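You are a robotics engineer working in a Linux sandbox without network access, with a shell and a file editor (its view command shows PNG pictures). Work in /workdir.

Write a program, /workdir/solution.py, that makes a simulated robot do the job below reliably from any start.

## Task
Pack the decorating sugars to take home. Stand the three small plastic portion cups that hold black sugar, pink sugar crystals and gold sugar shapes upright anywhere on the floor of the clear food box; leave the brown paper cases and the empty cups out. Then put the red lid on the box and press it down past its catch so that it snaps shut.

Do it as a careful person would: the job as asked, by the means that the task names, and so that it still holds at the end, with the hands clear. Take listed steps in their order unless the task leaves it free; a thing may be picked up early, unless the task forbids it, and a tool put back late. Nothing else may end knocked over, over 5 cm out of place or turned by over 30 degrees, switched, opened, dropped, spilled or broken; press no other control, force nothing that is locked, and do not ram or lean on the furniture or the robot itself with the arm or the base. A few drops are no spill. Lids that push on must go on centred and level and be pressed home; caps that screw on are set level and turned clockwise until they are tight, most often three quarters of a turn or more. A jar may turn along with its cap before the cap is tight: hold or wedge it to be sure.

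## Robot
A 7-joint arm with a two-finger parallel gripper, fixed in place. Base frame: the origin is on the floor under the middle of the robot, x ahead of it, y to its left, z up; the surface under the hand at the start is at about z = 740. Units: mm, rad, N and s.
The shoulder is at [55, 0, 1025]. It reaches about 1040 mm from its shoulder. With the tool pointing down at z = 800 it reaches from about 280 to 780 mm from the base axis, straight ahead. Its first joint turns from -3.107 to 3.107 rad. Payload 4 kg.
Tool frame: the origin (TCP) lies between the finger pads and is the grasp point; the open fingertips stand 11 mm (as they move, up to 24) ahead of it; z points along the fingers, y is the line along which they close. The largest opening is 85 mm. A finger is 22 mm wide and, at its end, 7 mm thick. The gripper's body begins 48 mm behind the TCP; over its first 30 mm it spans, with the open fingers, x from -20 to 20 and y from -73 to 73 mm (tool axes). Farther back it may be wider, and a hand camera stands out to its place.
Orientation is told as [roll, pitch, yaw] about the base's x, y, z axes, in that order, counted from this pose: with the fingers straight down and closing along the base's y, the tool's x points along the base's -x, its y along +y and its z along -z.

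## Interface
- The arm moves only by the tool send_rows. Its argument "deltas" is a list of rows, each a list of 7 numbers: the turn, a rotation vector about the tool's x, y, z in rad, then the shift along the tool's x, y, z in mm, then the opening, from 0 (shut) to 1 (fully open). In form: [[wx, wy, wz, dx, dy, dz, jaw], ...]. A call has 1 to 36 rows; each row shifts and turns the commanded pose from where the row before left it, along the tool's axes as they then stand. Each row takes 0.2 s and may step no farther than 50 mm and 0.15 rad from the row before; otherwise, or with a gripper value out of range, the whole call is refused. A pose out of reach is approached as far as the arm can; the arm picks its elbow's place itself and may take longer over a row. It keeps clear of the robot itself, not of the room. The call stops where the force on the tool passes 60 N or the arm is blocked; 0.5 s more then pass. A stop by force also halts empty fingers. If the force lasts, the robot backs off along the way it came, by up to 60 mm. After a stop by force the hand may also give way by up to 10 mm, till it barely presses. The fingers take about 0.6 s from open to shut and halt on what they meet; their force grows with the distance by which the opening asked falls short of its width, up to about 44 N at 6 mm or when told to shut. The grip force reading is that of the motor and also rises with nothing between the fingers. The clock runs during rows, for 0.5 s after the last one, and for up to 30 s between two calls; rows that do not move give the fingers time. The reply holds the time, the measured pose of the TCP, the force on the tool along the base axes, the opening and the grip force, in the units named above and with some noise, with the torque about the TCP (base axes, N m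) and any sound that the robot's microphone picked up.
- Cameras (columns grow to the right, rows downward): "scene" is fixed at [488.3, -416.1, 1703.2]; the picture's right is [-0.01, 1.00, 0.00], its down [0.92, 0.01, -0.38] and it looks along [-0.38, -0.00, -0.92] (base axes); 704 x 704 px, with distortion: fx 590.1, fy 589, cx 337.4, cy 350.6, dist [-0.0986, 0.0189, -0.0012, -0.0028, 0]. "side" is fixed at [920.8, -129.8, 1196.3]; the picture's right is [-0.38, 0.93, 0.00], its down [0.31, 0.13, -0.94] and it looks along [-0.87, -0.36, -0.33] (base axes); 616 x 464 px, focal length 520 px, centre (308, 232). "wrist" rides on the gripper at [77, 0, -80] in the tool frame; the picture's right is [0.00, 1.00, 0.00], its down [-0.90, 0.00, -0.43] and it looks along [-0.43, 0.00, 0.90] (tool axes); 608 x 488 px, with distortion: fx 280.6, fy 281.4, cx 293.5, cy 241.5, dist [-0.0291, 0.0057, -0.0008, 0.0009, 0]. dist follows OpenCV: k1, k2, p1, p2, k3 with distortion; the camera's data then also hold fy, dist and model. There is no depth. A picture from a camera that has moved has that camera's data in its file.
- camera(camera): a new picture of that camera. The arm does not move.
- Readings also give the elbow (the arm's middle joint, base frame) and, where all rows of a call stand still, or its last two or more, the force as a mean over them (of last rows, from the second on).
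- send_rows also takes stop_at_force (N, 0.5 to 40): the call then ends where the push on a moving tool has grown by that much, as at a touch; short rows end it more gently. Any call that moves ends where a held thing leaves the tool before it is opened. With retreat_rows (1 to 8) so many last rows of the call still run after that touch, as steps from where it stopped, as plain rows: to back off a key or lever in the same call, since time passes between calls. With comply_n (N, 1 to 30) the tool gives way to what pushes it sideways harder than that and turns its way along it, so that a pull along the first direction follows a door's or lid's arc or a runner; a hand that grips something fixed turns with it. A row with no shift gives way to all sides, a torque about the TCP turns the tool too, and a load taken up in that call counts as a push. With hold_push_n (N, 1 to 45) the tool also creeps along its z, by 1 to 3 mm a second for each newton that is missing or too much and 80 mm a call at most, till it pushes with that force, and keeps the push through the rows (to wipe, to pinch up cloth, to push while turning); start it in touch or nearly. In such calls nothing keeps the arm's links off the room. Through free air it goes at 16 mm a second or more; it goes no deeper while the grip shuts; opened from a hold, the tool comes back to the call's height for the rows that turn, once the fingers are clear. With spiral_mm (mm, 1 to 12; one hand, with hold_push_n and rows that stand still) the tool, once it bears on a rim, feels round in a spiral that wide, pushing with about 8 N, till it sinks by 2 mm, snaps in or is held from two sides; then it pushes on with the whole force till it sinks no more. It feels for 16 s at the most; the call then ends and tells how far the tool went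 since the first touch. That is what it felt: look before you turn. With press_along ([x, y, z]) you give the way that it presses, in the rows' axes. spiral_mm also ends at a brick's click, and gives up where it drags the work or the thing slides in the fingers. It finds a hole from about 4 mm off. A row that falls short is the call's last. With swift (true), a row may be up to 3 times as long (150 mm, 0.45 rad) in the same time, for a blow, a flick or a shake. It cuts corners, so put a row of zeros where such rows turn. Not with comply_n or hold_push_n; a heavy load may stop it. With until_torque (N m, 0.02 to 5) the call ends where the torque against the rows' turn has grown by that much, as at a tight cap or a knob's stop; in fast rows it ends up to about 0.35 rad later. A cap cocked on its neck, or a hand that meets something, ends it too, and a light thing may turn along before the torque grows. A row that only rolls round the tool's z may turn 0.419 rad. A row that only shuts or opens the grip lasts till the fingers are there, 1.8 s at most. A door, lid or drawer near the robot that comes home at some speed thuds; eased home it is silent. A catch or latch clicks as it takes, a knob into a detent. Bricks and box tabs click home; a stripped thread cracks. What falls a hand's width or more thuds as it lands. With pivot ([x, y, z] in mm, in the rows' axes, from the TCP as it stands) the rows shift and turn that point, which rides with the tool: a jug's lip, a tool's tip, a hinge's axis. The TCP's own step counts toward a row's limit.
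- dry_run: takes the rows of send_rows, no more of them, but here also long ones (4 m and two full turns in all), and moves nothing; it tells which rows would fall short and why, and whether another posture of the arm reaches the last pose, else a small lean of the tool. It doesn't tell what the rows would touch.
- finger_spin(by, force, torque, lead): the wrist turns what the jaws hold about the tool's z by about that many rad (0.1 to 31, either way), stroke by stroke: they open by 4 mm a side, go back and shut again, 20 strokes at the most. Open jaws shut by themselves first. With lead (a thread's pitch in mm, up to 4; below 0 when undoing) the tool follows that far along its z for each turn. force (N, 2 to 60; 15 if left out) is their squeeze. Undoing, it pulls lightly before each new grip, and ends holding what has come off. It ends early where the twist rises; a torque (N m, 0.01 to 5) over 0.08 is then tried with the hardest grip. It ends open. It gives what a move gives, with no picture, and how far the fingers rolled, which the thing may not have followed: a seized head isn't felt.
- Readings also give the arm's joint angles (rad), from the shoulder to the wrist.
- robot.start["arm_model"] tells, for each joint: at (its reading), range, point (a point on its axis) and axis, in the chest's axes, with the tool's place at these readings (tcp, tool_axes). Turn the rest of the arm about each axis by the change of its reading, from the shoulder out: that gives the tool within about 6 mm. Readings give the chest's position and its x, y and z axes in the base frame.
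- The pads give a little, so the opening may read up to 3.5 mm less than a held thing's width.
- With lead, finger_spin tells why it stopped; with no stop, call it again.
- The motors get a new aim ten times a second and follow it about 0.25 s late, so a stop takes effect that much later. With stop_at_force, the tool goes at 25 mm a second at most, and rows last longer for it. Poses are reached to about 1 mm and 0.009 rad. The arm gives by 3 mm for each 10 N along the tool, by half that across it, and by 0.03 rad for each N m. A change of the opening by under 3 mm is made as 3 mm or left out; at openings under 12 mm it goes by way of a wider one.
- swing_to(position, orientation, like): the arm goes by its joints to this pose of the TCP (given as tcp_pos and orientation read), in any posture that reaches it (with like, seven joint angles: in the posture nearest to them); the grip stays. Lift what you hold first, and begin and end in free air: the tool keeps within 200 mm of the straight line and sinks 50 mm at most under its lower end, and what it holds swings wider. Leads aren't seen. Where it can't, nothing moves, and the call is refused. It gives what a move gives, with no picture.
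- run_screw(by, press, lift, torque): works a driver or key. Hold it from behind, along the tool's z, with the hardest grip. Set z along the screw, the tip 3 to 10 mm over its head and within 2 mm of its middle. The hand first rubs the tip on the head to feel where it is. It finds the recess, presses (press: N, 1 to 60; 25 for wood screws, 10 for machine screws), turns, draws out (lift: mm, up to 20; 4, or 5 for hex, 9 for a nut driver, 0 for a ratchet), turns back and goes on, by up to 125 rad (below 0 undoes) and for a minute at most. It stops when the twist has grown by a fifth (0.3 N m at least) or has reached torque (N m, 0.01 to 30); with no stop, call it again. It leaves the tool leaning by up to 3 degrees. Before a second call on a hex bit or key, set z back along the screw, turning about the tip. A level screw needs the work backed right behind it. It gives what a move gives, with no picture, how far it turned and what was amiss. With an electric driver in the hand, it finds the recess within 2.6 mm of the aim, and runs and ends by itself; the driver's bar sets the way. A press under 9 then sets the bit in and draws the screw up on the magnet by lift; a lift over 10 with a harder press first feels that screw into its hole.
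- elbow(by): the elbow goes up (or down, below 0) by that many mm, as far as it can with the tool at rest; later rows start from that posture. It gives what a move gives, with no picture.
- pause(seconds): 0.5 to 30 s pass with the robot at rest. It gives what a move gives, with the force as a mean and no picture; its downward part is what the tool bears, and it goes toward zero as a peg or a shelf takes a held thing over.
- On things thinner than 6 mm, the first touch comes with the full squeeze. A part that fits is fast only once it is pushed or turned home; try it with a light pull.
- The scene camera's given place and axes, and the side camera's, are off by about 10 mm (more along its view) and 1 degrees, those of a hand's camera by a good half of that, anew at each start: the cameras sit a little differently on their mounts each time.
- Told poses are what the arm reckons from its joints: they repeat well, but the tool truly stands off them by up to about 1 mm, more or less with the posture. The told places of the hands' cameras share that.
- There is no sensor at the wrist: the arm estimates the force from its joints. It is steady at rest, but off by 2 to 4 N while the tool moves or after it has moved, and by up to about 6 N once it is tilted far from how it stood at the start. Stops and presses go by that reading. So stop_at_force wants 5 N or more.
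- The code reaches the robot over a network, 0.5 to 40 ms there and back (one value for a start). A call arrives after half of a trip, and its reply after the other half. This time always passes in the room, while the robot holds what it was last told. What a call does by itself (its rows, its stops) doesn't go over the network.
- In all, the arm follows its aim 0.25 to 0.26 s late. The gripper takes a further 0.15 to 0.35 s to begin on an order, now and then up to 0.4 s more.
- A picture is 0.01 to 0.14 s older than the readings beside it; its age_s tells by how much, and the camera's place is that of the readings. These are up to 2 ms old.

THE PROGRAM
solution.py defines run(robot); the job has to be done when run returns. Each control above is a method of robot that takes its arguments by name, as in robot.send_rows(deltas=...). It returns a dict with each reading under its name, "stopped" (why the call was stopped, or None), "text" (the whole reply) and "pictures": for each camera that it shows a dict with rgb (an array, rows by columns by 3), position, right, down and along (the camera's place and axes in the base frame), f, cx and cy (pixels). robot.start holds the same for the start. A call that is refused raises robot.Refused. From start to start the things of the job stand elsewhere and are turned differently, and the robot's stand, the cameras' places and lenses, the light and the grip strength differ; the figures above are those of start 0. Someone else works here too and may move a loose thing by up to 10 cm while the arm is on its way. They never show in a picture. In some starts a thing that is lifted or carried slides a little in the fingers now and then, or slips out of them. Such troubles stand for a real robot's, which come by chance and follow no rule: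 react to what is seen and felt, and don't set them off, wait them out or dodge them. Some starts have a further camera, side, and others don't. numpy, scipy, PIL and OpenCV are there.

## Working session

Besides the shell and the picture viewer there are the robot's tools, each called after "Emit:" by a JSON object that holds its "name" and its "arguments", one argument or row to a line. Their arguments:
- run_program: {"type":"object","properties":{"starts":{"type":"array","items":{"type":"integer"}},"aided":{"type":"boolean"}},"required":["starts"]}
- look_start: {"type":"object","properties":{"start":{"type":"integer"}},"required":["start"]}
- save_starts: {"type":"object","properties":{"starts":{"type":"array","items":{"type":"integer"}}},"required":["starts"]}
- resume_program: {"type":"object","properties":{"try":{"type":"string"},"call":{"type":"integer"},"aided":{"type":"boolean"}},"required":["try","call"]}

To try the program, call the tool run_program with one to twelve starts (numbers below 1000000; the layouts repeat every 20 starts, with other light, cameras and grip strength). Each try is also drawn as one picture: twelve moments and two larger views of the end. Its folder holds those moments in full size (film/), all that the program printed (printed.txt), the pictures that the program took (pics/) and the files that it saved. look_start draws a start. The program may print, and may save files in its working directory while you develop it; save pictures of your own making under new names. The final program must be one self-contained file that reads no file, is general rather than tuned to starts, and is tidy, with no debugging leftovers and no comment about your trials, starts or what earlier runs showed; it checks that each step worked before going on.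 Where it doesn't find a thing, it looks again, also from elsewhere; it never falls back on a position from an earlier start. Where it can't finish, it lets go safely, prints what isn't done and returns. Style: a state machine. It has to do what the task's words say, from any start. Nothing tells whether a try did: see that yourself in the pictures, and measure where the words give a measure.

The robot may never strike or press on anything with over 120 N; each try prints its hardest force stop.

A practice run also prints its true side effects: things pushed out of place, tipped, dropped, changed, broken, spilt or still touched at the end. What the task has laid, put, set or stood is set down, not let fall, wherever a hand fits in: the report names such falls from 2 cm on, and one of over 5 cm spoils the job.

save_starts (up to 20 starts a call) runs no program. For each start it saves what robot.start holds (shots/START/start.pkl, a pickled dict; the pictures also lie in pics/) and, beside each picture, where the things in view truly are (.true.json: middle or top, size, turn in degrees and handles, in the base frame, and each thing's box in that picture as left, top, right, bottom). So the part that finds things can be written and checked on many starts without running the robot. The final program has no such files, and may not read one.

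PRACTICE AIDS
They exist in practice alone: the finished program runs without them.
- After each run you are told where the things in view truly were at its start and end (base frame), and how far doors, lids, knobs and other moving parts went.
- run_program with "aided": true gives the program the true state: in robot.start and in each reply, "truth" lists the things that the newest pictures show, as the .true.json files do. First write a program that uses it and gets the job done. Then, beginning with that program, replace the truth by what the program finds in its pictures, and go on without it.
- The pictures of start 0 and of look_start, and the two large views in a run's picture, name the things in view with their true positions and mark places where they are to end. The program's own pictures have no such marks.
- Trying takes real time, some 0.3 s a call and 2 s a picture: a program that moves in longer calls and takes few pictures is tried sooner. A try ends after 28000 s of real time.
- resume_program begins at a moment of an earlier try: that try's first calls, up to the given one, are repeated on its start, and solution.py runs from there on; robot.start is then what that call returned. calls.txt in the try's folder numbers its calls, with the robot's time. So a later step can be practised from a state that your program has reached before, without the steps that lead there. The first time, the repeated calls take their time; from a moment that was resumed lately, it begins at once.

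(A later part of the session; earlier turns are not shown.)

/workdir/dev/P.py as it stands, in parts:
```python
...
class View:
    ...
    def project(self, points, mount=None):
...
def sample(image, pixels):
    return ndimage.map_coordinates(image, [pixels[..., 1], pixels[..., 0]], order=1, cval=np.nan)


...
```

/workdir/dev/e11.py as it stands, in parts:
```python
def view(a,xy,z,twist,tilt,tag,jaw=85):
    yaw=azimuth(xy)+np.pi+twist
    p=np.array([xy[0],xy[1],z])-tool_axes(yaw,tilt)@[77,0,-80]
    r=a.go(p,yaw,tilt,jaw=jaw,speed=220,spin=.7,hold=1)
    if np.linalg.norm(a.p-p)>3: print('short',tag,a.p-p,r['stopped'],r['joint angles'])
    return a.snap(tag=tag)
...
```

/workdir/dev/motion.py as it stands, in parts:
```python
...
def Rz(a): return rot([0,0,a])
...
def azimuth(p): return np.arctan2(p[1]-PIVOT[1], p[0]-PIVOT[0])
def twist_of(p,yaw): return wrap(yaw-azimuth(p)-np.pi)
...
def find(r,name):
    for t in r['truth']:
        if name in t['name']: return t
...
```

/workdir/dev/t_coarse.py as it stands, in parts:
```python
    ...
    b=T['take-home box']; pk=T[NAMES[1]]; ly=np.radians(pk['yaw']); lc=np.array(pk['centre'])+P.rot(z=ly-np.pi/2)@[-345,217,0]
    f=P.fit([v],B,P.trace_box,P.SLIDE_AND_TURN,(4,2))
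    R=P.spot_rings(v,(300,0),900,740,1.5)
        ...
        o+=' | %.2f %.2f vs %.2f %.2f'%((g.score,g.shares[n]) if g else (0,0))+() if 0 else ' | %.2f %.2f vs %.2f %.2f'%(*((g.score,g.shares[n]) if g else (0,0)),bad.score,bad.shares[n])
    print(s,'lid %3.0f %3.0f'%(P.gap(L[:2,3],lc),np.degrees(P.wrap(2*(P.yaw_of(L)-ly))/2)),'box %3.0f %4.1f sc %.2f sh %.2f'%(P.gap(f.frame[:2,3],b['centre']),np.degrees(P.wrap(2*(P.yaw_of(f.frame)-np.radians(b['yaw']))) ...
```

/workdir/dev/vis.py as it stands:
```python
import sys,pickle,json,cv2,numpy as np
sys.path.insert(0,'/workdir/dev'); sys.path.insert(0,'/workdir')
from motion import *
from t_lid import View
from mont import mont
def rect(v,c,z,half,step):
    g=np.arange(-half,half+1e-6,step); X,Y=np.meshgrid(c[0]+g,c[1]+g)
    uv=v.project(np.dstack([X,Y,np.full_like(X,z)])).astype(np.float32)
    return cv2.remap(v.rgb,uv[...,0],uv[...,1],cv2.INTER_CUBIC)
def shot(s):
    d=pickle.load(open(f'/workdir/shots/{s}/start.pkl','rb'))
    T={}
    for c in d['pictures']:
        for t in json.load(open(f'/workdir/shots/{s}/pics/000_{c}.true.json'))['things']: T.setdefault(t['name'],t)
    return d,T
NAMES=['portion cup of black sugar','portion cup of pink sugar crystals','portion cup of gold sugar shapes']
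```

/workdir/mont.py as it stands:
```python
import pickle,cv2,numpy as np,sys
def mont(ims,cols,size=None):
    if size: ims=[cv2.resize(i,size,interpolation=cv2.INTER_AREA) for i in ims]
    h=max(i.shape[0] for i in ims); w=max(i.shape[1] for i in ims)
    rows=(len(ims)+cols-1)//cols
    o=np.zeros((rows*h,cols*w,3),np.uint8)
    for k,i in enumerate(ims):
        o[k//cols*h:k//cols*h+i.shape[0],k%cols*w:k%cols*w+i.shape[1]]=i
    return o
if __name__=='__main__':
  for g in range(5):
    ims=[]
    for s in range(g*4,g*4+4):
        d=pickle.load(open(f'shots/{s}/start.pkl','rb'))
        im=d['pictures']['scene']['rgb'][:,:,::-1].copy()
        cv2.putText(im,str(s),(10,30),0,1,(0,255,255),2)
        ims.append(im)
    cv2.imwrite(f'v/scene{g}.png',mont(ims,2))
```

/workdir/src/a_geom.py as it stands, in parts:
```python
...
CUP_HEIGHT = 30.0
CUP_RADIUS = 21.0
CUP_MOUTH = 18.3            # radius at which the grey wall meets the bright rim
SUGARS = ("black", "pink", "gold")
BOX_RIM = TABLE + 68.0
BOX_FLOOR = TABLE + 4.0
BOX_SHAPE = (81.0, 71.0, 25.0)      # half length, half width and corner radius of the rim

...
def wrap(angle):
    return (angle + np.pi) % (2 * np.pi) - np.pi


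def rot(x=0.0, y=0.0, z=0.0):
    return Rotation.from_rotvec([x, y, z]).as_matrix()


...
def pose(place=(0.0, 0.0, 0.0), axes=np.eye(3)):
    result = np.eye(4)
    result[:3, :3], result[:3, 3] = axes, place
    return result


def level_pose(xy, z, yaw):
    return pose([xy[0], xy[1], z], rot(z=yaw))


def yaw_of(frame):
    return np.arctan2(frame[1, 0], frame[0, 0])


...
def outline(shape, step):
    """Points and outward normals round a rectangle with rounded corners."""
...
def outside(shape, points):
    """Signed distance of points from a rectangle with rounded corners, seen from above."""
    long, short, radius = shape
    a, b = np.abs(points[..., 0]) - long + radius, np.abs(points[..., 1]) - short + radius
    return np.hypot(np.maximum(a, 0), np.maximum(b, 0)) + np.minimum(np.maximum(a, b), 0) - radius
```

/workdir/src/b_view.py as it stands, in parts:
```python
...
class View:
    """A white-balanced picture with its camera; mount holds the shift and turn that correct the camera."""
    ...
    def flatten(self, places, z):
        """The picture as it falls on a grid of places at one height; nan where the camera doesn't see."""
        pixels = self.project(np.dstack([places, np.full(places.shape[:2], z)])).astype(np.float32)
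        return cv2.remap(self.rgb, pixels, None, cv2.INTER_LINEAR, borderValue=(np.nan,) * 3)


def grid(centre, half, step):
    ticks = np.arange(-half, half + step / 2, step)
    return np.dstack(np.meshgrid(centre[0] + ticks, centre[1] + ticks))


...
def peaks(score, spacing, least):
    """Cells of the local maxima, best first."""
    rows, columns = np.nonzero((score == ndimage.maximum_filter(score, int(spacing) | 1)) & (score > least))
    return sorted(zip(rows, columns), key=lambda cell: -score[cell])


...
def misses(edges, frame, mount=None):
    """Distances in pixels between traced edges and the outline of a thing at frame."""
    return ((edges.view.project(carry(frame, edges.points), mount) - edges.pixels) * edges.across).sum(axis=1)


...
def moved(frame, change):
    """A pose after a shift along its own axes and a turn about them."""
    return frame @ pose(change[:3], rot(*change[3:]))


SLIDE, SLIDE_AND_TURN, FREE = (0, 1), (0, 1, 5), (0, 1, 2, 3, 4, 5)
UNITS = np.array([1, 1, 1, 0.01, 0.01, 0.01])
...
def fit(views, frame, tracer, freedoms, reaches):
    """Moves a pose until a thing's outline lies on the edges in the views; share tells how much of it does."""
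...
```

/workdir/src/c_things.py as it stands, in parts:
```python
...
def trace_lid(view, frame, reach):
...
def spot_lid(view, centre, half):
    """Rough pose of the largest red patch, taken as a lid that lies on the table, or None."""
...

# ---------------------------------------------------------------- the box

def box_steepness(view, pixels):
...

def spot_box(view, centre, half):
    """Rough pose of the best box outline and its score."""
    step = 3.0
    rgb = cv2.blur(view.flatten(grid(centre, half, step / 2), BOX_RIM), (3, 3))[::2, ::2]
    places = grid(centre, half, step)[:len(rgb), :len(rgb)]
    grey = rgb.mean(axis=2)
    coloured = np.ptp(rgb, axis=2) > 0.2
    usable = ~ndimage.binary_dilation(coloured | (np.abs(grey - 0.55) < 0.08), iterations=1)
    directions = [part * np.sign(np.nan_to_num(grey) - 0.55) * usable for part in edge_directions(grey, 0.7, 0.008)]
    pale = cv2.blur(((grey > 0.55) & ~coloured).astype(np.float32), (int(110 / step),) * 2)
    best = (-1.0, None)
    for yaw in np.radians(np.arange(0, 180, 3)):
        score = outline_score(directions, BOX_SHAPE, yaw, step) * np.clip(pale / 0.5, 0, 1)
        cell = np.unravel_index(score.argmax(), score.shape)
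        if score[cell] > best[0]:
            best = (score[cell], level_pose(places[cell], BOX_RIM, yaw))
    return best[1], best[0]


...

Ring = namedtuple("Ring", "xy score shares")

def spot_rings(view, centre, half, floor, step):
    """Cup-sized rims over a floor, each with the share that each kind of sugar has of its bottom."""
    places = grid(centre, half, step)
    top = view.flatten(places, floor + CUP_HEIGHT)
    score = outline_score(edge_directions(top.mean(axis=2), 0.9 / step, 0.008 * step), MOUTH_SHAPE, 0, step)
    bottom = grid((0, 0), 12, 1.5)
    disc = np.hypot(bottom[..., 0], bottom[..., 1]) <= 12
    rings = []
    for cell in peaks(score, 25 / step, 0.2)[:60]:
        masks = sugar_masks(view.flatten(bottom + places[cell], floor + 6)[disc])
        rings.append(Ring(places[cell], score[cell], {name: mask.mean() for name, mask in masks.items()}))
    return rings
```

```bash
cd /workdir && python3 - <<'EOF'
s=open('src/c_things.py').read()
s=s.replace("rgb = cv2.blur(view.flatten(grid(centre, half, step / 2), BOX_RIM), (3, 3))[::2, ::2]","rgb = cv2.GaussianBlur(view.flatten(grid(centre, half, step / 2), BOX_RIM), (3, 3), 0)[::2, ::2]")
s=s.replace('''Ring = namedtuple("Ring", "xy score shares")''','''Ring = namedtuple("Ring", "xy score shares pale")''')
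s=s.replace('''        rings.append(Ring(places[cell], score[cell], {name: mask.mean() for name, mask in masks.items()}))''','''        rim = view.flatten(places[cell] + 19.5 * outline((1, 1, 1), 0.2)[0][None, :, :2], floor + CUP_HEIGHT)[0]
        pale = np.mean((rim.min(axis=1) > 0.55) & (np.ptp(rim, axis=1) < 0.17))
        rings.append(Ring(places[cell], score[cell], {name: mask.mean() for name, mask in masks.items()}, pale))''')
open('src/c_things.py','w').write(s)
s=open('dev/t_coarse.py').read()
i=s.index("        key=lambda"); j=s.index("    print(s,")
s=s[:i]+'''        key=lambda r:r.score*min(1,r.shares[n]/.55)*min(1,r.pale/.7)
        g=max(good,key=key) if good else None; bad=max([r for r in R if r is not g],key=key)
        o+=' | %.2f %.2f %.1f vs %.2f'%(*((key(g),g.shares[n],g.pale) if g else (0,0,0)),key(bad))
'''+s[j:].replace(",'%.1f %.1f'%(t1-t0,time.time()-t1)","")
open('dev/t_coarse.py','w').write(s)
EOF
cat src/a_geom.py src/b_view.py src/c_things.py > dev/P.py; python3 dev/t_coarse.py | cut -d' ' -f1,5-
```

```text
0   0 box  38  0.4 sc 0.74 sh 0.45  | 0.96 0.85 0.8 vs 0.55 | 0.84 0.84 1.0 vs 0.00 | 0.93 0.80 1.0 vs 0.38
1  -0 box   7  1.5 sc 0.94 sh 0.62  | 0.98 1.00 1.0 vs 0.40 | 0.60 0.77 1.0 vs 0.24 | 0.80 0.86 0.9 vs 0.35
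2 5  -2 box   7 -0.1 sc 0.94 sh 0.93  | 0.98 1.00 0.8 vs 0.62 | 0.83 0.87 1.0 vs 0.08 | 0.86 0.80 1.0 vs 0.39
3  -0 box  22 -0.6 sc 0.94 sh 0.66  | 0.98 1.00 1.0 vs 0.71 | 0.74 0.80 1.0 vs 0.12 | 0.87 0.86 1.0 vs 0.37
4   0 box  11  0.0 sc 0.72 sh 0.47  | 0.85 0.99 0.8 vs 0.43 | 0.74 0.87 1.0 vs 0.02 | 0.73 0.77 1.0 vs 0.39
5  -0 box  12  0.4 sc 0.85 sh 0.46  | 0.95 0.85 0.9 vs 0.57 | 0.86 0.77 1.0 vs 0.01 | 0.80 0.69 0.8 vs 0.29
6 3  -0 box   1 -0.3 sc 0.96 sh 0.73  | 0.96 0.97 1.0 vs 0.55 | 0.78 0.84 1.0 vs 0.21 | 0.90 0.80 0.9 vs 0.45
7  -0 box   5 -1.3 sc 0.97 sh 0.71  | 0.95 1.00 0.8 vs 0.66 | 0.53 0.81 1.0 vs 0.12 | 0.65 0.79 0.9 vs 0.39
8  -2 box  10 -1.3 sc 0.96 sh 0.49  | 0.90 1.00 0.8 vs 0.48 | 0.57 0.87 1.0 vs 0.32 | 0.68 0.79 1.0 vs 0.40
9   2 box  22  0.2 sc 0.96 sh 0.61  | 0.89 0.93 0.7 vs 0.62 | 0.84 0.69 1.0 vs 0.02 | 0.81 0.67 0.9 vs 0.31
10  -0 box  15 -0.6 sc 0.97 sh 0.51  | 0.97 0.99 0.8 vs 0.65 | 0.79 0.84 1.0 vs 0.22 | 0.86 0.82 1.0 vs 0.43
11  -0 box  21  0.4 sc 0.93 sh 0.69  | 0.91 0.87 0.7 vs 0.73 | 0.80 0.69 1.0 vs 0.09 | 0.82 0.83 0.8 vs 0.31
12 6   0 box  10  0.7 sc 0.91 sh 0.49  | 0.96 0.76 0.8 vs 0.52 | 0.81 0.54 1.0 vs 0.00 | 0.88 0.81 0.8 vs 0.39
13  -0 box  22  0.6 sc 0.97 sh 0.51  | 0.98 1.00 1.0 vs 0.53 | 0.53 0.81 1.0 vs 0.28 | 0.70 0.84 1.0 vs 0.44
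14 8  -0 box   7 -1.1 sc 0.82 sh 0.78  | 0.96 1.00 0.8 vs 0.50 | 0.74 0.82 1.0 vs 0.04 | 0.80 0.87 1.0 vs 0.33
15 8   0 box   6  1.3 sc 0.95 sh 0.94  | 0.98 1.00 1.0 vs 0.55 | 0.82 0.83 1.0 vs 0.01 | 0.96 0.84 1.0 vs 0.36
16   0 box  69  1.5 sc 0.64 sh 0.33  | 0.97 1.00 0.9 vs 0.55 | 0.83 0.83 1.0 vs 0.05 | 0.89 0.77 1.0 vs 0.41
17  -0 box   9  0.2 sc 0.84 sh 0.47  | 0.97 0.99 0.8 vs 0.61 | 0.71 0.84 1.0 vs 0.03 | 0.86 0.83 1.0 vs 0.43
18  -0 box  13  0.1 sc 0.68 sh 0.75  | 0.98 1.00 0.9 vs 0.68 | 0.61 0.87 1.0 vs 0.00 | 0.86 0.82 1.0 vs 0.46
19  -0 box   7  0.6 sc 0.79 sh 0.66  | 0.98 1.00 1.0 vs 0.65 | 0.88 0.84 1.0 vs 0.01 | 0.88 0.76 1.0 vs 0.45
20   0 box  12 -0.3 sc 0.73 sh 0.75  | 0.98 1.00 1.0 vs 0.62 | 0.64 0.83 1.0 vs 0.22 | 0.85 0.83 1.0 vs 0.39
21 1  -0 box   5 -0.2 sc 0.95 sh 0.95  | 0.94 0.80 0.8 vs 0.68 | 0.82 0.68 1.0 vs 0.00 | 0.86 0.78 0.8 vs 0.42
22  -0 box  14 -0.1 sc 0.95 sh 0.43  | 0.82 1.00 0.8 vs 0.61 | 0.74 0.64 1.0 vs 0.04 | 0.63 0.75 1.0 vs 0.30
23  -0 box  23  1.2 sc 0.87 sh 0.65  | 0.97 1.00 1.0 vs 0.46 | 0.71 0.78 1.0 vs 0.28 | 0.95 0.81 1.0 vs 0.40
24   0 box  11 -0.1 sc 0.72 sh 0.82  | 0.95 1.00 1.0 vs 0.42 | 0.84 0.81 1.0 vs 0.09 | 0.93 0.86 1.0 vs 0.41
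25  -0 box  33  1.0 sc 0.78 sh 0.85  | 0.97 0.87 0.9 vs 0.57 | 0.91 0.88 1.0 vs 0.01 | 0.92 0.80 0.8 vs 0.35
26  -0 box  17 -2.0 sc 0.96 sh 0.56  | 0.95 1.00 0.8 vs 0.63 | 0.63 0.87 1.0 vs 0.02 | 0.80 0.82 0.8 vs 0.30
27  -0 box  28 -0.1 sc 0.95 sh 0.60  | 0.97 1.00 0.8 vs 0.50 | 0.63 0.86 1.0 vs 0.24 | 0.56 0.84 1.0 vs 0.43
28  -0 box  15  2.7 sc 0.93 sh 0.48  | 0.96 0.99 0.8 vs 0.58 | 0.81 0.84 1.0 vs 0.15 | 0.90 0.81 1.0 vs 0.38
29 6  -0 box   4  0.1 sc 0.93 sh 0.66  | 0.87 0.84 0.7 vs 0.46 | 0.77 0.59 1.0 vs 0.00 | 0.80 0.71 0.8 vs 0.35
30 4  -0 box   6 -0.1 sc 0.93 sh 0.43  | 0.97 0.63 1.0 vs 0.54 | 0.85 0.56 1.0 vs 0.00 | 0.84 0.52 1.0 vs 0.42
31  -0 box  20  3.3 sc 0.94 sh 0.45  | 0.93 0.94 0.9 vs 0.40 | 0.88 0.67 1.0 vs 0.14 | 0.91 0.74 1.0 vs 0.41
32   0 box  10  0.4 sc 0.95 sh 0.79  | 0.92 0.99 0.8 vs 0.63 | 0.91 0.86 1.0 vs 0.09 | 0.77 0.83 1.0 vs 0.37
33  -0 box  12  0.7 sc 0.97 sh 0.73  | 0.98 0.98 1.0 vs 0.69 | 0.58 0.85 1.0 vs 0.26 | 0.85 0.89 1.0 vs 0.49
34  -0 box  17 -1.5 sc 0.85 sh 0.88  | 0.96 1.00 0.8 vs 0.66 | 0.89 0.81 1.0 vs 0.04 | 0.81 0.81 1.0 vs 0.29
35 4   0 box  10 -0.8 sc 0.91 sh 0.64  | 0.94 1.00 0.9 vs 0.42 | 0.55 0.75 0.9 vs 0.22 | 0.81 0.76 1.0 vs 0.44
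36   0 box  57  0.9 sc 0.74 sh 0.36  | 0.93 1.00 0.8 vs 0.43 | 0.70 0.84 1.0 vs 0.37 | 0.70 0.73 1.0 vs 0.39
37  -0 box  12  0.1 sc 0.83 sh 0.50  | 0.97 0.99 1.0 vs 0.66 | 0.90 0.82 1.0 vs 0.01 | 0.95 0.73 1.0 vs 0.35
38  -0 box 669 -84.8 sc 0.65 sh 0.32  | 0.93 0.93 0.7 vs 0.49 | 0.79 0.80 1.0 vs 0.00 | 0.80 0.79 0.8 vs 0.29
39 7  -0 box   5 -0.1 sc 0.94 sh 0.91  | 0.98 1.00 0.9 vs 0.56 | 0.00 0.00 0.0 vs 0.26 | 0.88 0.81 1.0 vs 0.36
```

```bash
cd /workdir && python3 - <<'EOF'
s=open('src/c_things.py').read()
s=s.replace('''# ---------------------------------------------------------------- the box
''','''def correct_camera(sightings, spread):
    """Camera mount and level lid pose that agree best with fits of the same lid in several views."""
    views = [sighting.edges[0].view for sighting in sightings]
    edges = [sighting.edges[0] for sighting in sightings]
    frame, mount = sightings[0].frame, views[0].mount
    for _ in range(3):
        def unpack(values, start=frame):
            return moved(start, np.r_[values[:2], 0, 0, 0, values[2]] * UNITS), values[3:] * UNITS

        def errors(values):
            return np.concatenate([misses(e, *unpack(values)) for e in edges] + [values[3:] / spread])

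        frame, mount = unpack(least_squares(errors, np.r_[0, 0, 0, mount / UNITS], loss="soft_l1", f_scale=0.5).x)
        for view in views:
            view.mount = mount
        edges = [trace_lid(view, frame, 3) for view in views]
    return mount, frame, min((np.abs(misses(e, frame)) < 0.9).sum() / e.tried for e in edges)


# ---------------------------------------------------------------- the box
''')
open('src/c_things.py','w').write(s)
EOF
cat src/a_geom.py src/b_view.py src/c_things.py > dev/P.py
cat > dev/t_fine.py <<'EOF'
import sys,time; sys.path.insert(0,'dev')
from vis import shot,NAMES,pickle,np,find
import P
from scipy.optimize import least_squares
def yerr(f,t): return np.degrees(P.wrap(2*(P.yaw_of(f)-np.radians(t['yaw'])))/2)
ALL=[]
for s in [0,5,9,10,14,15,18,19]:
    L=pickle.load(open(f'runs/011_start{s}/log.pkl','rb')); V=lambda k,m:P.View(L[k][2]['pictures']['wrist'],m)
    t=find(L[1][2],'lid'); S=[]
    for k in range(3):
        v=V(k,np.zeros(6)); g=P.spot_lid(v,t['centre'],200)
        if S and abs(P.wrap(P.yaw_of(g)-P.yaw_of(S[0].frame)))>1.57: g=g@P.pose(axes=P.rot(z=np.pi))
        S.append(P.fit([v],g,P.trace_lid,P.SLIDE_AND_TURN,(12,6)))
    m,f,sh=P.correct_camera(S,np.array([10,10,10,2,2,2.]))
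    print(s,'lid',f[:2,3]-t['centre'][:2],'%.1f sh %.2f'%(yerr(f,t),sh),m/P.UNITS)
    b=find(L[4][2],'take-home')
    for k in (3,4,5):
        v=V(k,m); g,sc=P.spot_box(v,np.array(b['centre'])+[30,20,0],200); F=P.fit([v],g,P.trace_box,P.SLIDE_AND_TURN,(6,3,2))
        print('    box',F.frame[:2,3]-b['centre'][:2],'%.1f sc %.2f sh %.2f'%(yerr(F.frame,b),sc,F.share),end='')
        if sc>.6: ALL.append(F)
    print()
    for k in range(3):
        v=V(6+k,m); c=find(L[6+k][2],NAMES[k]); n=P.SUGARS[k]
        R=P.spot_rings(v,c['centre'],150,740,1.); key=lambda r:r.score*min(1,r.shares[n]/.55)*min(1,r.pale/.7); R.sort(key=key,reverse=True)
        F=P.fit([v],P.level_pose(R[0].xy,770,0),P.trace_cup,P.SLIDE,(3,2))
        print('    ',n,F.frame[:2,3]-c['centre'][:2],'%.2f/%.2f sh %.2f'%(key(R[0]),key(R[1]),F.share),end='')
    print()
def res(x):
    o=[]
    for F in ALL:
        e=F.edges[0]; pts=e.points.copy(); 
        # normals from old shape
        n=np.c_[[(P.outside(P.BOX_SHAPE,pts+d)-P.outside(P.BOX_SHAPE,pts-d))/.2 for d in np.eye(3)*.1]].T
        pts=pts-n*P.outside(x[:3],pts)[:,None]; pts[:,2]+=x[3]
        o.append(P.misses(e._replace(points=pts),F.frame))
    return np.concatenate(o)
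r=least_squares(res,[*P.BOX_SHAPE,0],loss='soft_l1',f_scale=.3); print(r.x,np.median(abs(r.fun)))
EOF
python3 dev/t_fine.py
```

```text
0 lid [-0.66 -0.9 ] 1.3 sh 1.00 [3.18 3.81 3.85 0.01 0.47 0.14]
    box [-0.74 -1.27] 1.4 sc 0.79 sh 0.91    box [-0.75 -1.57] 1.3 sc 0.77 sh 0.91    box [-4.41  1.71] 1.4 sc 0.79 sh 0.60
     black [ 0.16 -2.49] 0.65/0.28 sh 0.32     pink [-3.21 -0.96] 0.44/0.05 sh 0.33     gold [-0.7  -0.68] 0.57/0.36 sh 0.35
5 lid [0.19 0.02] -0.3 sh 0.91 [ 2.38  6.24 -3.04 -0.23  0.86  0.34]
    box [-67.6  16.2] -4.4 sc 0.30 sh 0.16    box [-76.13  29.09] 87.8 sc 0.24 sh 0.13    box [ -9.08 208.52] -39.7 sc 0.21 sh 0.24
     black [-1.94 -0.8 ] 0.62/0.30 sh 0.40     pink [-2.05 -0.42] 0.40/0.00 sh 0.43     gold [-71.44  23.1 ] 0.44/0.40 sh 0.50
9 lid [0.08 0.72] -0.0 sh 0.93 [-3.53 -0.49  1.43 -0.04  0.94  0.16]
    box [0.54 0.74] -0.5 sc 0.90 sh 0.99    box [0.64 0.62] -0.5 sc 0.93 sh 1.00    box [1.08 0.5 ] -0.5 sc 0.93 sh 0.98
     black [-0.67 -1.04] 0.65/0.22 sh 0.28     pink [-2.27  0.91] 0.50/0.01 sh 0.35     gold [-1.8   0.72] 0.47/0.37 sh 0.33
10 lid [-0.  -0.4] -0.3 sh 0.90 [ 1.34  3.99  4.36  0.16 -0.01 -0.08]
    box [-0.06 -0.02] -0.6 sc 0.76 sh 0.99    box [0.12 0.09] -0.6 sc 0.80 sh 1.00    box [0.1  4.54] -0.6 sc 0.73 sh 0.63
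     black [ 1.37 -1.37] 0.71/0.26 sh 0.33     pink [-1.85 -2.13] 0.70/0.04 sh 0.33     gold [-2.46 -0.67] 0.57/0.35 sh 0.32
14 lid [0.17 0.04] -0.8 sh 0.94 [ 0.64  4.33 -7.13 -0.1   0.07  0.6 ]
    box [ 0.94 -0.38] -1.2 sc 0.86 sh 0.95    box [ 0.99 -0.45] -1.2 sc 0.87 sh 0.90    box [ 1.91 -1.06] -1.2 sc 0.88 sh 0.88
     black [-5.26 -3.79] 0.62/0.35 sh 0.28     pink [-1.78 -0.72] 0.50/0.07 sh 0.32     gold [4.65 4.07] 0.41/0.31 sh 0.42
15 lid [ 0.35 -1.1 ] 0.2 sh 1.00 [ 2.5   2.91 -1.48 -1.64 -0.16 -0.13]
    box [-0.29 -1.33] 0.5 sc 0.94 sh 0.98    box [-0.32 -1.4 ] 0.5 sc 0.95 sh 0.96    box [-0.38 -2.29] 0.5 sc 0.96 sh 1.00
     black [2.4  0.12] 0.57/0.24 sh 0.33     pink [ 0.27 -3.4 ] 0.48/0.00 sh 0.37     gold [ 2.47 -2.05] 0.54/0.22 sh 0.38
18 lid [ 0.27 -0.63] -0.0 sh 0.91 [ 0.73  2.44  0.24 -0.75 -0.35 -0.09]
    box [-5.    0.34] -0.2 sc 0.84 sh 0.62    box [ 0.88 -0.23] -0.2 sc 0.84 sh 0.92    box [-4.59  0.53] -0.4 sc 0.83 sh 0.66
     black [ 1.91 -1.52] 0.61/0.18 sh 0.33     pink [ 0. -1.] 0.53/0.08 sh 0.00     gold [-1.34 -1.5 ] 0.50/0.24 sh 0.33
19 lid [-0.15  1.  ] -0.6 sh 0.89 [ 1.81  4.22  4.43 -0.05 -0.2   0.5 ]
    box [ 1.33 -1.92] 3.3 sc 0.79 sh 0.28    box [0.18 0.52] -0.4 sc 0.84 sh 1.00    box [1.   1.07] -0.2 sc 0.79 sh 0.88
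     black [ 1.34 -0.99] 0.68/0.23 sh 0.28     pink [-2.62  1.23] 0.48/0.09 sh 0.33     gold [5.1  4.98] 0.47/0.38 sh 0.30
[81.18 71.23 26.73 -0.11] 0.16515365708711346
```

```bash
cd /workdir && cat > a.py <<'EOF'
import sys,time; sys.path.insert(0,'dev')
from vis import shot,NAMES,pickle,np,find,cv2,mont
import P
M={9:[-3.53,-0.49,1.43,-0.04,0.94,0.16],10:[1.34,3.99,4.36,0.16,-0.01,-0.08],5:[2.38,6.24,-3.04,-0.23,0.86,0.34],14:[0.64,4.33,-7.13,-0.1,0.07,0.6]}
ims=[]
for s in M:
  L=pickle.load(open(f'runs/011_start{s}/log.pkl','rb'))
  for k in (0,1):
    v=P.View(L[6+k][2]['pictures']['wrist'],np.array(M[s])*P.UNITS); c=np.array(find(L[6+k][2],NAMES[k])['centre'])
    im=v.flatten(P.grid(c,30,.2),770); im=np.clip(im*200,0,255).astype(np.uint8)[:,:,::-1].copy()
    cv2.ellipse(im,(150,150),(91,91),0,0,90,(0,0,255));cv2.ellipse(im,(150,150),(91,91),0,180,270,(0,0,255)); ims.append(im)
    rs=np.arange(13,24,1.); n=P.outline((1,1,1),.1)[0]
    print(s,k,np.round([np.median(P.sample(v.grey,v.project(c*[1,1,0]+[0,0,770]+r*n))) for r in rs],2))
cv2.imwrite('v/a.png',mont(ims,4))
EOF
python3 a.py
```

```text
9 0 [0.33 0.61 0.65 0.67 0.65 0.65 0.66 0.8  0.95 0.95 0.86]
9 1 [0.82 0.78 0.69 0.69 0.67 0.66 0.68 0.79 0.98 0.93 0.83]
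10 0 [0.31 0.71 0.71 0.69 0.68 0.67 0.66 0.75 1.04 0.96 0.93]
10 1 [0.88 0.83 0.72 0.69 0.67 0.66 0.73 0.78 0.99 0.92 0.88]
5 0 [0.44 0.9  0.89 0.87 0.84 0.83 0.85 0.92 1.   1.   0.99]
5 1 [1.   0.99 0.94 0.89 0.87 0.85 0.86 0.95 1.   1.   0.99]
14 0 [0.29 0.66 0.69 0.68 0.66 0.64 0.68 0.75 0.96 0.97 0.87]
14 1 [0.94 0.83 0.71 0.69 0.68 0.66 0.68 0.75 0.97 0.92 0.83]
```

View /workdir/v/a.png

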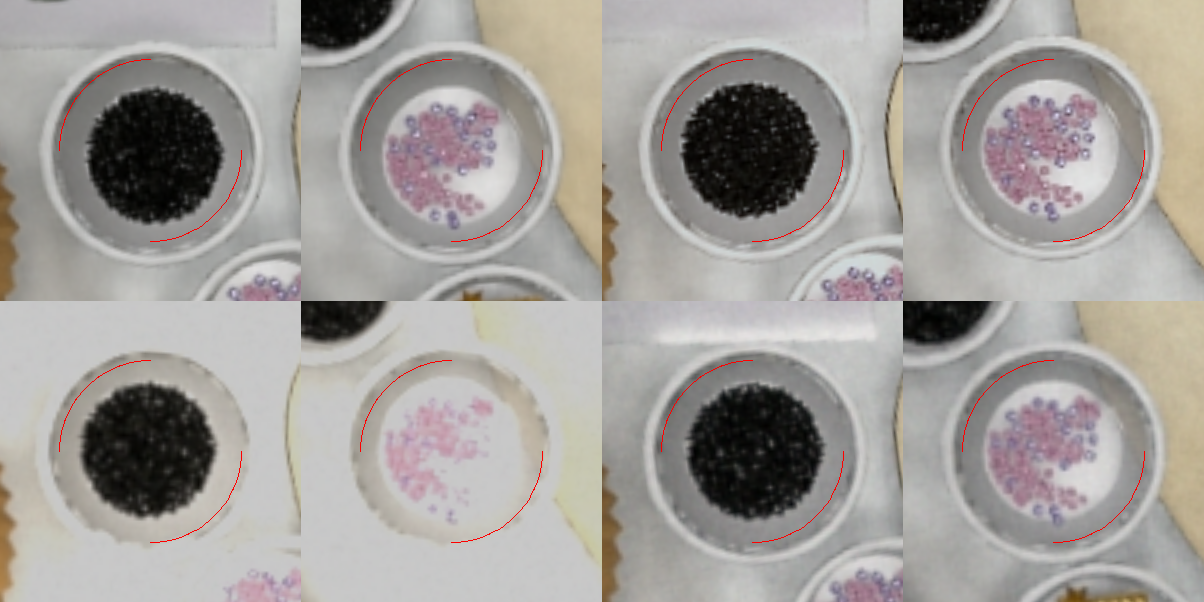

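```bash
cd /workdir && sed -i 's/^CUP_MOUTH = 18.3 /CUP_MOUTH = 20.1 /; s/^BOX_SHAPE = (81.0, 71.0, 25.0)/BOX_SHAPE = (81.2, 71.2, 26.7)/' src/a_geom.py && python3 - <<'EOF'
s=open('src/c_things.py').read()
s=s.replace("19.5 * outline","CUP_RADIUS * outline")
s=s.replace('''def spot_box(''','''def fit_box(view, rough):
    """The rim has an inner edge too, so the fit begins from several places round the rough pose."""
    starts = [(0, 0), (3, 3), (3, -3), (-3, 3), (-3, -3)]
    fits = [fit([view], rough @ pose([x, y, 0]), trace_box, SLIDE_AND_TURN, (4, 2, 2)) for x, y in starts]
    return max(fits, key=lambda found: found.share)


def spot_box(''')
open('src/c_things.py','w').write(s)
s=open('dev/t_fine.py').read()
s=s.replace("P.fit([v],g,P.trace_box,P.SLIDE_AND_TURN,(6,3,2))","P.fit_box(v,g)")
open('dev/t_fine.py','w').write(s)
s=open('dev/t_coarse.py').read()
s=s.replace("P.fit([v],B,P.trace_box,P.SLIDE_AND_TURN,(4,2))","P.fit_box(v,B)")
open('dev/t_coarse.py','w').write(s)
EOF
cat src/a_geom.py src/b_view.py src/c_things.py > dev/P.py; python3 dev/t_fine.py;  python3 dev/t_coarse.py | cut -c1-3,14-
```

```text
0 lid [-0.66 -0.9 ] 1.3 sh 1.00 [3.18 3.81 3.85 0.01 0.47 0.14]
    box [-0.91 -1.12] 1.4 sc 0.80 sh 0.93    box [-0.86 -1.44] 1.4 sc 0.77 sh 0.89    box [-1.54 -2.71] 1.3 sc 0.80 sh 0.85
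     black [-1.09 -0.86] 0.99/0.26 sh 0.97     pink [-1.11 -0.67] 0.98/0.00 sh 0.91     gold [-0.88 -0.61] 0.99/0.40 sh 0.94
5 lid [0.19 0.02] -0.3 sh 0.91 [ 2.38  6.24 -3.04 -0.23  0.86  0.34]
    box [-66.17  15.78] -4.0 sc 0.30 sh 0.16    box [-76.1   28.85] 87.6 sc 0.23 sh 0.15    box [ -8.71 208.31] -39.7 sc 0.21 sh 0.24
     black [-0.12  0.01] 0.94/0.30 sh 0.78     pink [-0.17 -0.11] 0.92/0.00 sh 0.66     gold [-0.05  0.4 ] 0.94/0.46 sh 0.73
9 lid [0.08 0.72] -0.0 sh 0.93 [-3.53 -0.49  1.43 -0.04  0.94  0.16]
    box [0.57 0.81] -0.5 sc 0.90 sh 1.00    box [0.57 0.63] -0.6 sc 0.93 sh 1.00    box [1.   0.46] -0.5 sc 0.94 sh 1.00
     black [0.76 0.67] 0.99/0.28 sh 0.97     pink [0.01 0.44] 0.99/0.01 sh 0.95     gold [0.5 0.8] 0.99/0.37 sh 0.98
10 lid [-0.  -0.4] -0.3 sh 0.90 [ 1.34  3.99  4.36  0.16 -0.01 -0.08]
    box [-0.04 -0.08] -0.6 sc 0.76 sh 1.00    box [0.04 0.07] -0.6 sc 0.81 sh 1.00    box [0.01 4.76] -0.6 sc 0.73 sh 0.63
     black [-0.25 -0.09] 0.99/0.27 sh 0.97     pink [-0.39 -0.59] 0.99/0.11 sh 0.92     gold [-0.29 -0.32] 0.99/0.37 sh 0.98
14 lid [0.17 0.04] -0.8 sh 0.94 [ 0.64  4.33 -7.13 -0.1   0.07  0.6 ]
    box [ 0.93 -0.44] -1.2 sc 0.86 sh 0.97    box [ 0.91 -0.4 ] -1.2 sc 0.87 sh 0.92    box [ 1.79 -1.05] -1.3 sc 0.85 sh 0.88
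     black [0.66 0.25] 0.99/0.32 sh 1.00     pink [0.22 0.02] 0.99/0.04 sh 1.00     gold [0.64 0.97] 0.99/0.33 sh 1.00
15 lid [ 0.35 -1.1 ] 0.2 sh 1.00 [ 2.5   2.91 -1.48 -1.64 -0.16 -0.13]
    box [-0.38 -1.29] 0.6 sc 0.95 sh 1.00    box [-0.36 -1.46] 0.5 sc 0.96 sh 1.00    box [-0.42 -2.3 ] 0.5 sc 0.96 sh 1.00
     black [ 0.55 -0.92] 0.99/0.38 sh 0.98     pink [ 0.01 -1.22] 0.99/0.00 sh 1.00     gold [ 0.55 -1.01] 0.99/0.23 sh 1.00
18 lid [ 0.27 -0.63] -0.0 sh 0.91 [ 0.73  2.44  0.24 -0.75 -0.35 -0.09]
    box [ 0.4  -0.57] -0.1 sc 0.83 sh 0.96    box [ 0.76 -0.32] -0.2 sc 0.83 sh 0.95    box [ 0.77 -0.47] -0.3 sc 0.83 sh 0.98
     black [ 0.36 -0.13] 0.99/0.30 sh 0.98     pink [ 0.15 -0.89] 0.99/0.10 sh 0.95     gold [ 0.54 -0.41] 0.99/0.32 sh 0.88
19 lid [-0.15  1.  ] -0.6 sh 0.89 [ 1.81  4.22  4.43 -0.05 -0.2   0.5 ]
    box [-0.13  1.3 ] -0.3 sc 0.79 sh 1.00    box [0.11 0.56] -0.4 sc 0.83 sh 1.00    box [1.   1.11] -0.2 sc 0.78 sh 0.96
     black [-0.05  0.54] 0.99/0.28 sh 0.98     pink [-0.31  1.28] 0.99/0.11 sh 0.98     gold [-0.44  0.8 ] 0.99/0.37 sh 0.95
[81.21 71.27 26.82 -0.12] 0.13271330032929668
0 l box  37  0.5 sc 0.75 sh 0.46  | 0.96 0.89 1.0 vs 0.77 | 0.92 0.86 1.0 vs 0.01 | 0.89 0.82 1.0 vs 0.33
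1 l box  10  1.4 sc 0.94 sh 0.68  | 0.94 1.00 1.0 vs 0.46 | 0.84 0.77 1.0 vs 0.11 | 0.95 0.86 1.0 vs 0.39
2 l box   6 -0.3 sc 0.93 sh 0.99  | 0.98 1.00 1.0 vs 0.62 | 0.94 0.81 1.0 vs 0.30 | 0.97 0.80 1.0 vs 0.46
3 l box  23 -0.6 sc 0.95 sh 0.82  | 0.92 1.00 1.0 vs 0.67 | 0.90 0.79 1.0 vs 0.17 | 0.93 0.86 1.0 vs 0.37
4 l box  15 -0.4 sc 0.73 sh 0.76  | 0.94 0.98 1.0 vs 0.46 | 0.91 0.85 1.0 vs 0.02 | 0.95 0.87 1.0 vs 0.38
5 l box  12  0.4 sc 0.87 sh 0.48  | 0.71 0.85 1.0 vs 0.56 | 0.84 0.77 1.0 vs 0.11 | 0.89 0.69 1.0 vs 0.35
6 l box   1 -0.4 sc 0.96 sh 0.80  | 0.95 0.97 1.0 vs 0.60 | 0.89 0.84 1.0 vs 0.13 | 0.94 0.80 1.0 vs 0.38
7 l box   4 -1.0 sc 0.97 sh 0.76  | 0.99 1.00 1.0 vs 0.66 | 0.97 0.83 1.0 vs 0.00 | 0.98 0.87 1.0 vs 0.40
8 l box  11 -1.3 sc 0.96 sh 0.51  | 0.99 1.00 1.0 vs 0.51 | 0.96 0.87 1.0 vs 0.27 | 0.95 0.80 1.0 vs 0.43
9 l box  24  0.2 sc 0.96 sh 0.62  | 0.97 0.86 1.0 vs 0.60 | 0.85 0.69 1.0 vs 0.02 | 0.96 0.69 1.0 vs 0.32
10 0 box  15 -0.6 sc 0.96 sh 0.51  | 0.98 1.00 1.0 vs 0.64 | 0.96 0.78 1.0 vs 0.23 | 0.98 0.82 1.0 vs 0.40
11 0 box  21  0.3 sc 0.93 sh 0.63  | 0.98 0.87 1.0 vs 0.75 | 0.91 0.74 1.0 vs 0.09 | 0.96 0.83 1.0 vs 0.27
12 0 box  12 -1.0 sc 0.91 sh 0.60  | 0.99 0.76 1.0 vs 0.55 | 0.90 0.56 1.0 vs 0.00 | 0.96 0.81 1.0 vs 0.23
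13 0 box  20  1.4 sc 0.96 sh 0.63  | 0.99 1.00 1.0 vs 0.72 | 0.95 0.81 1.0 vs 0.18 | 0.98 0.84 1.0 vs 0.44
14 0 box   7 -1.1 sc 0.83 sh 0.78  | 0.96 1.00 1.0 vs 0.53 | 0.80 0.82 1.0 vs 0.03 | 0.97 0.86 1.0 vs 0.38
15 0 box   6  1.2 sc 0.95 sh 0.98  | 0.95 1.00 1.0 vs 0.60 | 0.86 0.83 1.0 vs 0.09 | 0.93 0.85 1.0 vs 0.42
16 0 box  68  0.1 sc 0.64 sh 0.38  | 0.94 1.00 1.0 vs 0.72 | 0.84 0.79 1.0 vs 0.28 | 0.92 0.77 1.0 vs 0.39
17 0 box   5 -0.0 sc 0.84 sh 0.55  | 0.98 0.99 1.0 vs 0.71 | 0.97 0.84 1.0 vs 0.02 | 0.97 0.83 1.0 vs 0.39
18 0 box  13  0.1 sc 0.68 sh 0.77  | 0.98 1.00 1.0 vs 0.68 | 0.86 0.83 1.0 vs 0.05 | 0.96 0.82 1.0 vs 0.39
19 0 box   8  0.6 sc 0.81 sh 0.69  | 0.99 1.00 1.0 vs 0.61 | 0.97 0.86 1.0 vs 0.02 | 0.96 0.81 1.0 vs 0.37
20 0 box  12 -0.2 sc 0.75 sh 0.75  | 0.99 1.00 1.0 vs 0.66 | 0.72 0.78 1.0 vs 0.09 | 0.90 0.80 1.0 vs 0.41
21 0 box   5 -0.1 sc 0.95 sh 0.97  | 0.89 0.73 1.0 vs 0.72 | 0.83 0.68 1.0 vs 0.02 | 0.93 0.78 1.0 vs 0.36
22 0 box  15  0.2 sc 0.95 sh 0.48  | 0.99 1.00 1.0 vs 0.59 | 0.97 0.69 1.0 vs 0.00 | 0.95 0.83 1.0 vs 0.34
23 0 box  24  0.7 sc 0.87 sh 0.56  | 0.92 1.00 1.0 vs 0.46 | 0.90 0.77 1.0 vs 0.31 | 0.96 0.81 1.0 vs 0.42
24 0 box  11 -0.1 sc 0.72 sh 0.82  | 0.89 1.00 1.0 vs 0.44 | 0.94 0.81 1.0 vs 0.03 | 0.94 0.86 1.0 vs 0.39
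25 0 box  33  1.0 sc 0.77 sh 0.85  | 0.93 0.87 1.0 vs 0.60 | 0.94 0.85 1.0 vs 0.02 | 0.94 0.75 1.0 vs 0.31
26 0 box  18 -1.2 sc 0.96 sh 0.55  | 0.98 1.00 1.0 vs 0.66 | 0.91 0.87 1.0 vs 0.11 | 0.97 0.88 1.0 vs 0.37
27 0 box  28 -0.2 sc 0.95 sh 0.69  | 0.99 1.00 1.0 vs 0.47 | 0.98 0.86 1.0 vs 0.25 | 0.94 0.82 1.0 vs 0.43
28 0 box  12 -0.6 sc 0.93 sh 0.97  | 0.93 0.95 1.0 vs 0.59 | 0.92 0.84 1.0 vs 0.03 | 0.96 0.81 1.0 vs 0.40
29 0 box   3 -0.4 sc 0.94 sh 0.82  | 0.93 0.84 1.0 vs 0.49 | 0.94 0.65 1.0 vs 0.04 | 0.97 0.71 1.0 vs 0.32
30 0 box   7  0.0 sc 0.93 sh 0.47  | 0.73 0.63 1.0 vs 0.53 | 0.64 0.58 1.0 vs 0.00 | 0.68 0.52 1.0 vs 0.43
31 0 box  18  0.1 sc 0.94 sh 0.70  | 0.98 0.94 1.0 vs 0.52 | 0.95 0.66 1.0 vs 0.21 | 0.96 0.74 1.0 vs 0.46
32 0 box  10  0.1 sc 0.95 sh 0.81  | 0.99 0.99 1.0 vs 0.70 | 0.90 0.87 1.0 vs 0.08 | 0.94 0.85 1.0 vs 0.32
33 0 box  12  0.4 sc 0.96 sh 0.74  | 0.94 1.00 1.0 vs 0.66 | 0.95 0.80 1.0 vs 0.30 | 0.97 0.90 1.0 vs 0.51
34 0 box  17 -1.5 sc 0.85 sh 0.81  | 0.94 0.98 1.0 vs 0.59 | 0.93 0.81 1.0 vs 0.03 | 0.95 0.81 1.0 vs 0.35
35 0 box  10 -0.9 sc 0.91 sh 0.66  | 0.93 1.00 1.0 vs 0.45 | 0.92 0.81 1.0 vs 0.19 | 0.94 0.76 1.0 vs 0.39
36 0 box  58  1.2 sc 0.73 sh 0.34  | 0.99 1.00 1.0 vs 0.48 | 0.96 0.84 1.0 vs 0.35 | 0.94 0.72 1.0 vs 0.43
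37 0 box  15  1.7 sc 0.84 sh 0.55  | 0.98 0.99 1.0 vs 0.66 | 0.95 0.82 1.0 vs 0.01 | 0.95 0.78 1.0 vs 0.40
38 0 box 668 -79.3 sc 0.66 sh 0.39  | 0.99 0.86 1.0 vs 0.57 | 0.92 0.80 1.0 vs 0.00 | 0.96 0.80 1.0 vs 0.39
39 0 box   5 -0.0 sc 0.94 sh 0.90  | 0.98 1.00 1.0 vs 0.55 | 0.94 0.82 1.0 vs 0.26 | 0.93 0.85 1.0 vs 0.33
```

```bash
cd /workdir && cat > a.py <<'EOF'
import sys; sys.path.insert(0,'dev')
from vis import *
for s in list(range(0,20))+[25,33]:
    d,T=shot(s); m=d['arm_model']
    b=T['take-home box']['centre']; pk=T[NAMES[1]]; ly=np.radians(pk['yaw']); lc=np.array(pk['centre'])+Rz(ly-np.pi/2)@[-345,217,0]
    f=lambda p:'%4.0f@%4.0f'%(np.hypot(p[0]-60,p[1]),np.degrees(azimuth(p)))
    print(s,d['chest position'],f(d['tcp_pos']),d['tcp_pos'][2],'q7 %.1f tw %.1f'%(d['joint angles'][6],twist_of(d['tcp_pos'],0)),'box',f(b),'lid',f(lc),[f(T[n]['centre']) for n in NAMES],list(d['pictures']))
print(m)
EOF
python3 a.py
```

```text
0 [0.0, -0.0, 1024.8]  471@-105 1043.8 q7 -1.2 tw -1.3 box  518@ -97 lid  391@ -53 [' 707@ -83', ' 781@ -65', ' 775@ -62'] ['scene', 'wrist', 'side']
1 [-0.2, -0.0, 1024.9]  481@ -43 1089.9 q7 -2.3 tw -2.4 box  270@  -8 lid  330@  35 [' 591@  -7', ' 616@  -3', ' 640@  17'] ['scene', 'wrist', 'side']
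2 [-0.1, 0.1, 1024.7]  463@ -14 1045.5 q7 -2.6 tw -2.9 box  303@  15 lid  467@  47 [' 469@  -0', ' 676@  10', ' 553@  20'] ['scene', 'wrist', 'side']
3 [-0.2, 0.0, 1024.8]  405@ -42 1088.2 q7 -2.4 tw -2.4 box  306@ -32 lid  330@  35 [' 591@  -7', ' 616@  -3', ' 631@  13'] ['scene', 'wrist', 'side']
4 [0.0, -0.2, 1024.8]  460@  50 1037.5 q7 2.2 tw 2.3 box  499@  40 lid  393@  75 [' 783@  63', ' 792@  66', ' 739@  77'] ['scene', 'wrist', 'side']
5 [0.1, -0.1, 1024.8]  420@  36 997.4 q7 2.4 tw 2.5 box  366@ -15 lid  510@  35 [' 738@   3', ' 768@   5', ' 806@  10'] ['scene', 'wrist', 'side']
6 [0.1, 0.0, 1024.7]  493@ -33 1026.7 q7 -2.4 tw -2.6 box  291@ -28 lid  330@  35 [' 591@  -7', ' 616@  -3', ' 624@   2'] ['scene', 'wrist', 'side']
7 [0.1, -0.1, 1024.8]  416@  45 1016.7 q7 2.3 tw 2.3 box  384@ -14 lid  416@  27 [' 565@ -16', ' 716@  -2', ' 765@   4'] ['scene', 'wrist', 'side']
8 [-0.1, 0.0, 1024.7]  484@ -10 1020.4 q7 -2.6 tw -3.0 box  328@  -6 lid  400@  37 [' 637@  -2', ' 665@   2', ' 677@   6'] ['scene', 'wrist', 'side']
9 [0.0, 0.1, 1024.8]  406@  29 1074.2 q7 2.5 tw 2.6 box  327@  -7 lid  330@  35 [' 591@  -7', ' 616@  -3', ' 624@   2'] ['scene', 'wrist', 'side']
10 [0.2, 0.1, 1024.8]  404@ -22 1093.4 q7 -2.7 tw -2.8 box  351@  -2 lid  372@  31 [' 641@  -6', ' 666@  -2', ' 682@   4'] ['scene', 'wrist', 'side']
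11 [0.0, 0.1, 1024.7]  495@ -38 1065.6 q7 -2.3 tw -2.5 box  478@  -0 lid  461@  24 [' 740@  -5', ' 765@  -2', ' 780@  12'] ['scene', 'wrist', 'side']
12 [0.0, -0.1, 1024.8]  446@ -94 985.0 q7 -1.5 tw -1.5 box  487@ -84 lid  391@ -53 [' 650@ -82', ' 781@ -65', ' 610@ -62'] ['scene', 'wrist', 'side']
13 [-0.1, -0.1, 1024.7]  414@  50 1044.3 q7 2.2 tw 2.3 box  347@  -9 lid  372@  31 [' 641@  -6', ' 666@  -2', ' 667@  14'] ['scene', 'wrist', 'side']
14 [0.0, -0.0, 1024.9]  421@ -53 1065.2 q7 -2.2 tw -2.2 box  275@ -37 lid  330@  35 [' 591@  -7', ' 616@  -3', ' 624@   2'] ['scene', 'wrist', 'side']
15 [0.0, -0.1, 1024.8]  465@  99 1003.9 q7 1.4 tw 1.4 box  513@  50 lid  380@  90 [' 743@  70', ' 757@  73', ' 795@  80'] ['scene', 'wrist', 'side']
16 [-0.0, 0.2, 1024.9]  399@  41 996.6 q7 2.4 tw 2.4 box  395@  10 lid  389@  50 [' 595@  18', ' 756@  31', ' 755@  34'] ['scene', 'wrist', 'side']
17 [-0.0, -0.0, 1024.8]  401@ -46 1055.0 q7 -2.3 tw -2.3 box  416@ -27 lid  441@  33 [' 519@   9', ' 715@   2', ' 761@   8'] ['scene', 'wrist', 'side']
18 [0.2, 0.1, 1024.7]  404@ -24 1076.0 q7 -2.6 tw -2.7 box  252@  -8 lid  400@  37 [' 637@  -2', ' 665@   2', ' 705@   8'] ['scene', 'wrist', 'side']
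19 [0.1, -0.0, 1025.1]  445@  49 988.8 q7 2.2 tw 2.3 box  433@  13 lid  510@  35 [' 572@ -11', ' 768@   5', ' 801@  10'] ['scene', 'wrist', 'side']
25 [-0.1, -0.1, 1024.8]  403@ -20 1090.1 q7 -2.7 tw -2.8 box  366@ -15 lid  510@  35 [' 738@   3', ' 768@   5', ' 806@  10'] ['scene', 'wrist', 'side']
33 [-0.2, 0.0, 1024.7]  372@  30 1025.9 q7 2.5 tw 2.6 box  347@  -9 lid  372@  31 [' 641@  -6', ' 666@  -2', ' 667@  14'] ['scene', 'wrist', 'side']
{'at': [0.00052, 0.23335, -0.6449, 1.71199, 0.14678, 1.24425, 2.46179], 'range': [[-3.05433, 3.05433], [-2.19911, 2.19911], [-3.05433, 3.05433], [0.03491, 2.53073], [-3.05433, 3.05433], [-2.04204, 2.04204], [-3.05433, 3.05433]], 'point': [[60.0, 0.0, -128.4], [60.0, -5.4, 0.0], [108.6, -11.7, 204.7], [153.5, -6.6, 410.3], [303.4, 122.6, 344.5], [381.3, 185.8, 310.6], [381.3, 186.1, 143.1]], 'axis': [[0.0, 0.0, 1.0], [-0.0006, 1.0, 0.0], [-0.2312, -0.0001, -0.9729], [-0.5853, 0.7988, 0.139], [-0.7369, -0.5956, 0.3198], [-0.6285, 0.7778, 0.0004], [-0.0006, -0.001, 1.0]], 'slides': [False, False, False, False, False, False, False], 'tcp': [381.4, 186.3, 1.1], 'tool_axes': [[-1.0, 0.0002, -0.0006], [0.0002, 1.0, 0.001], [0.0006, 0.001, -1.0]]}
```

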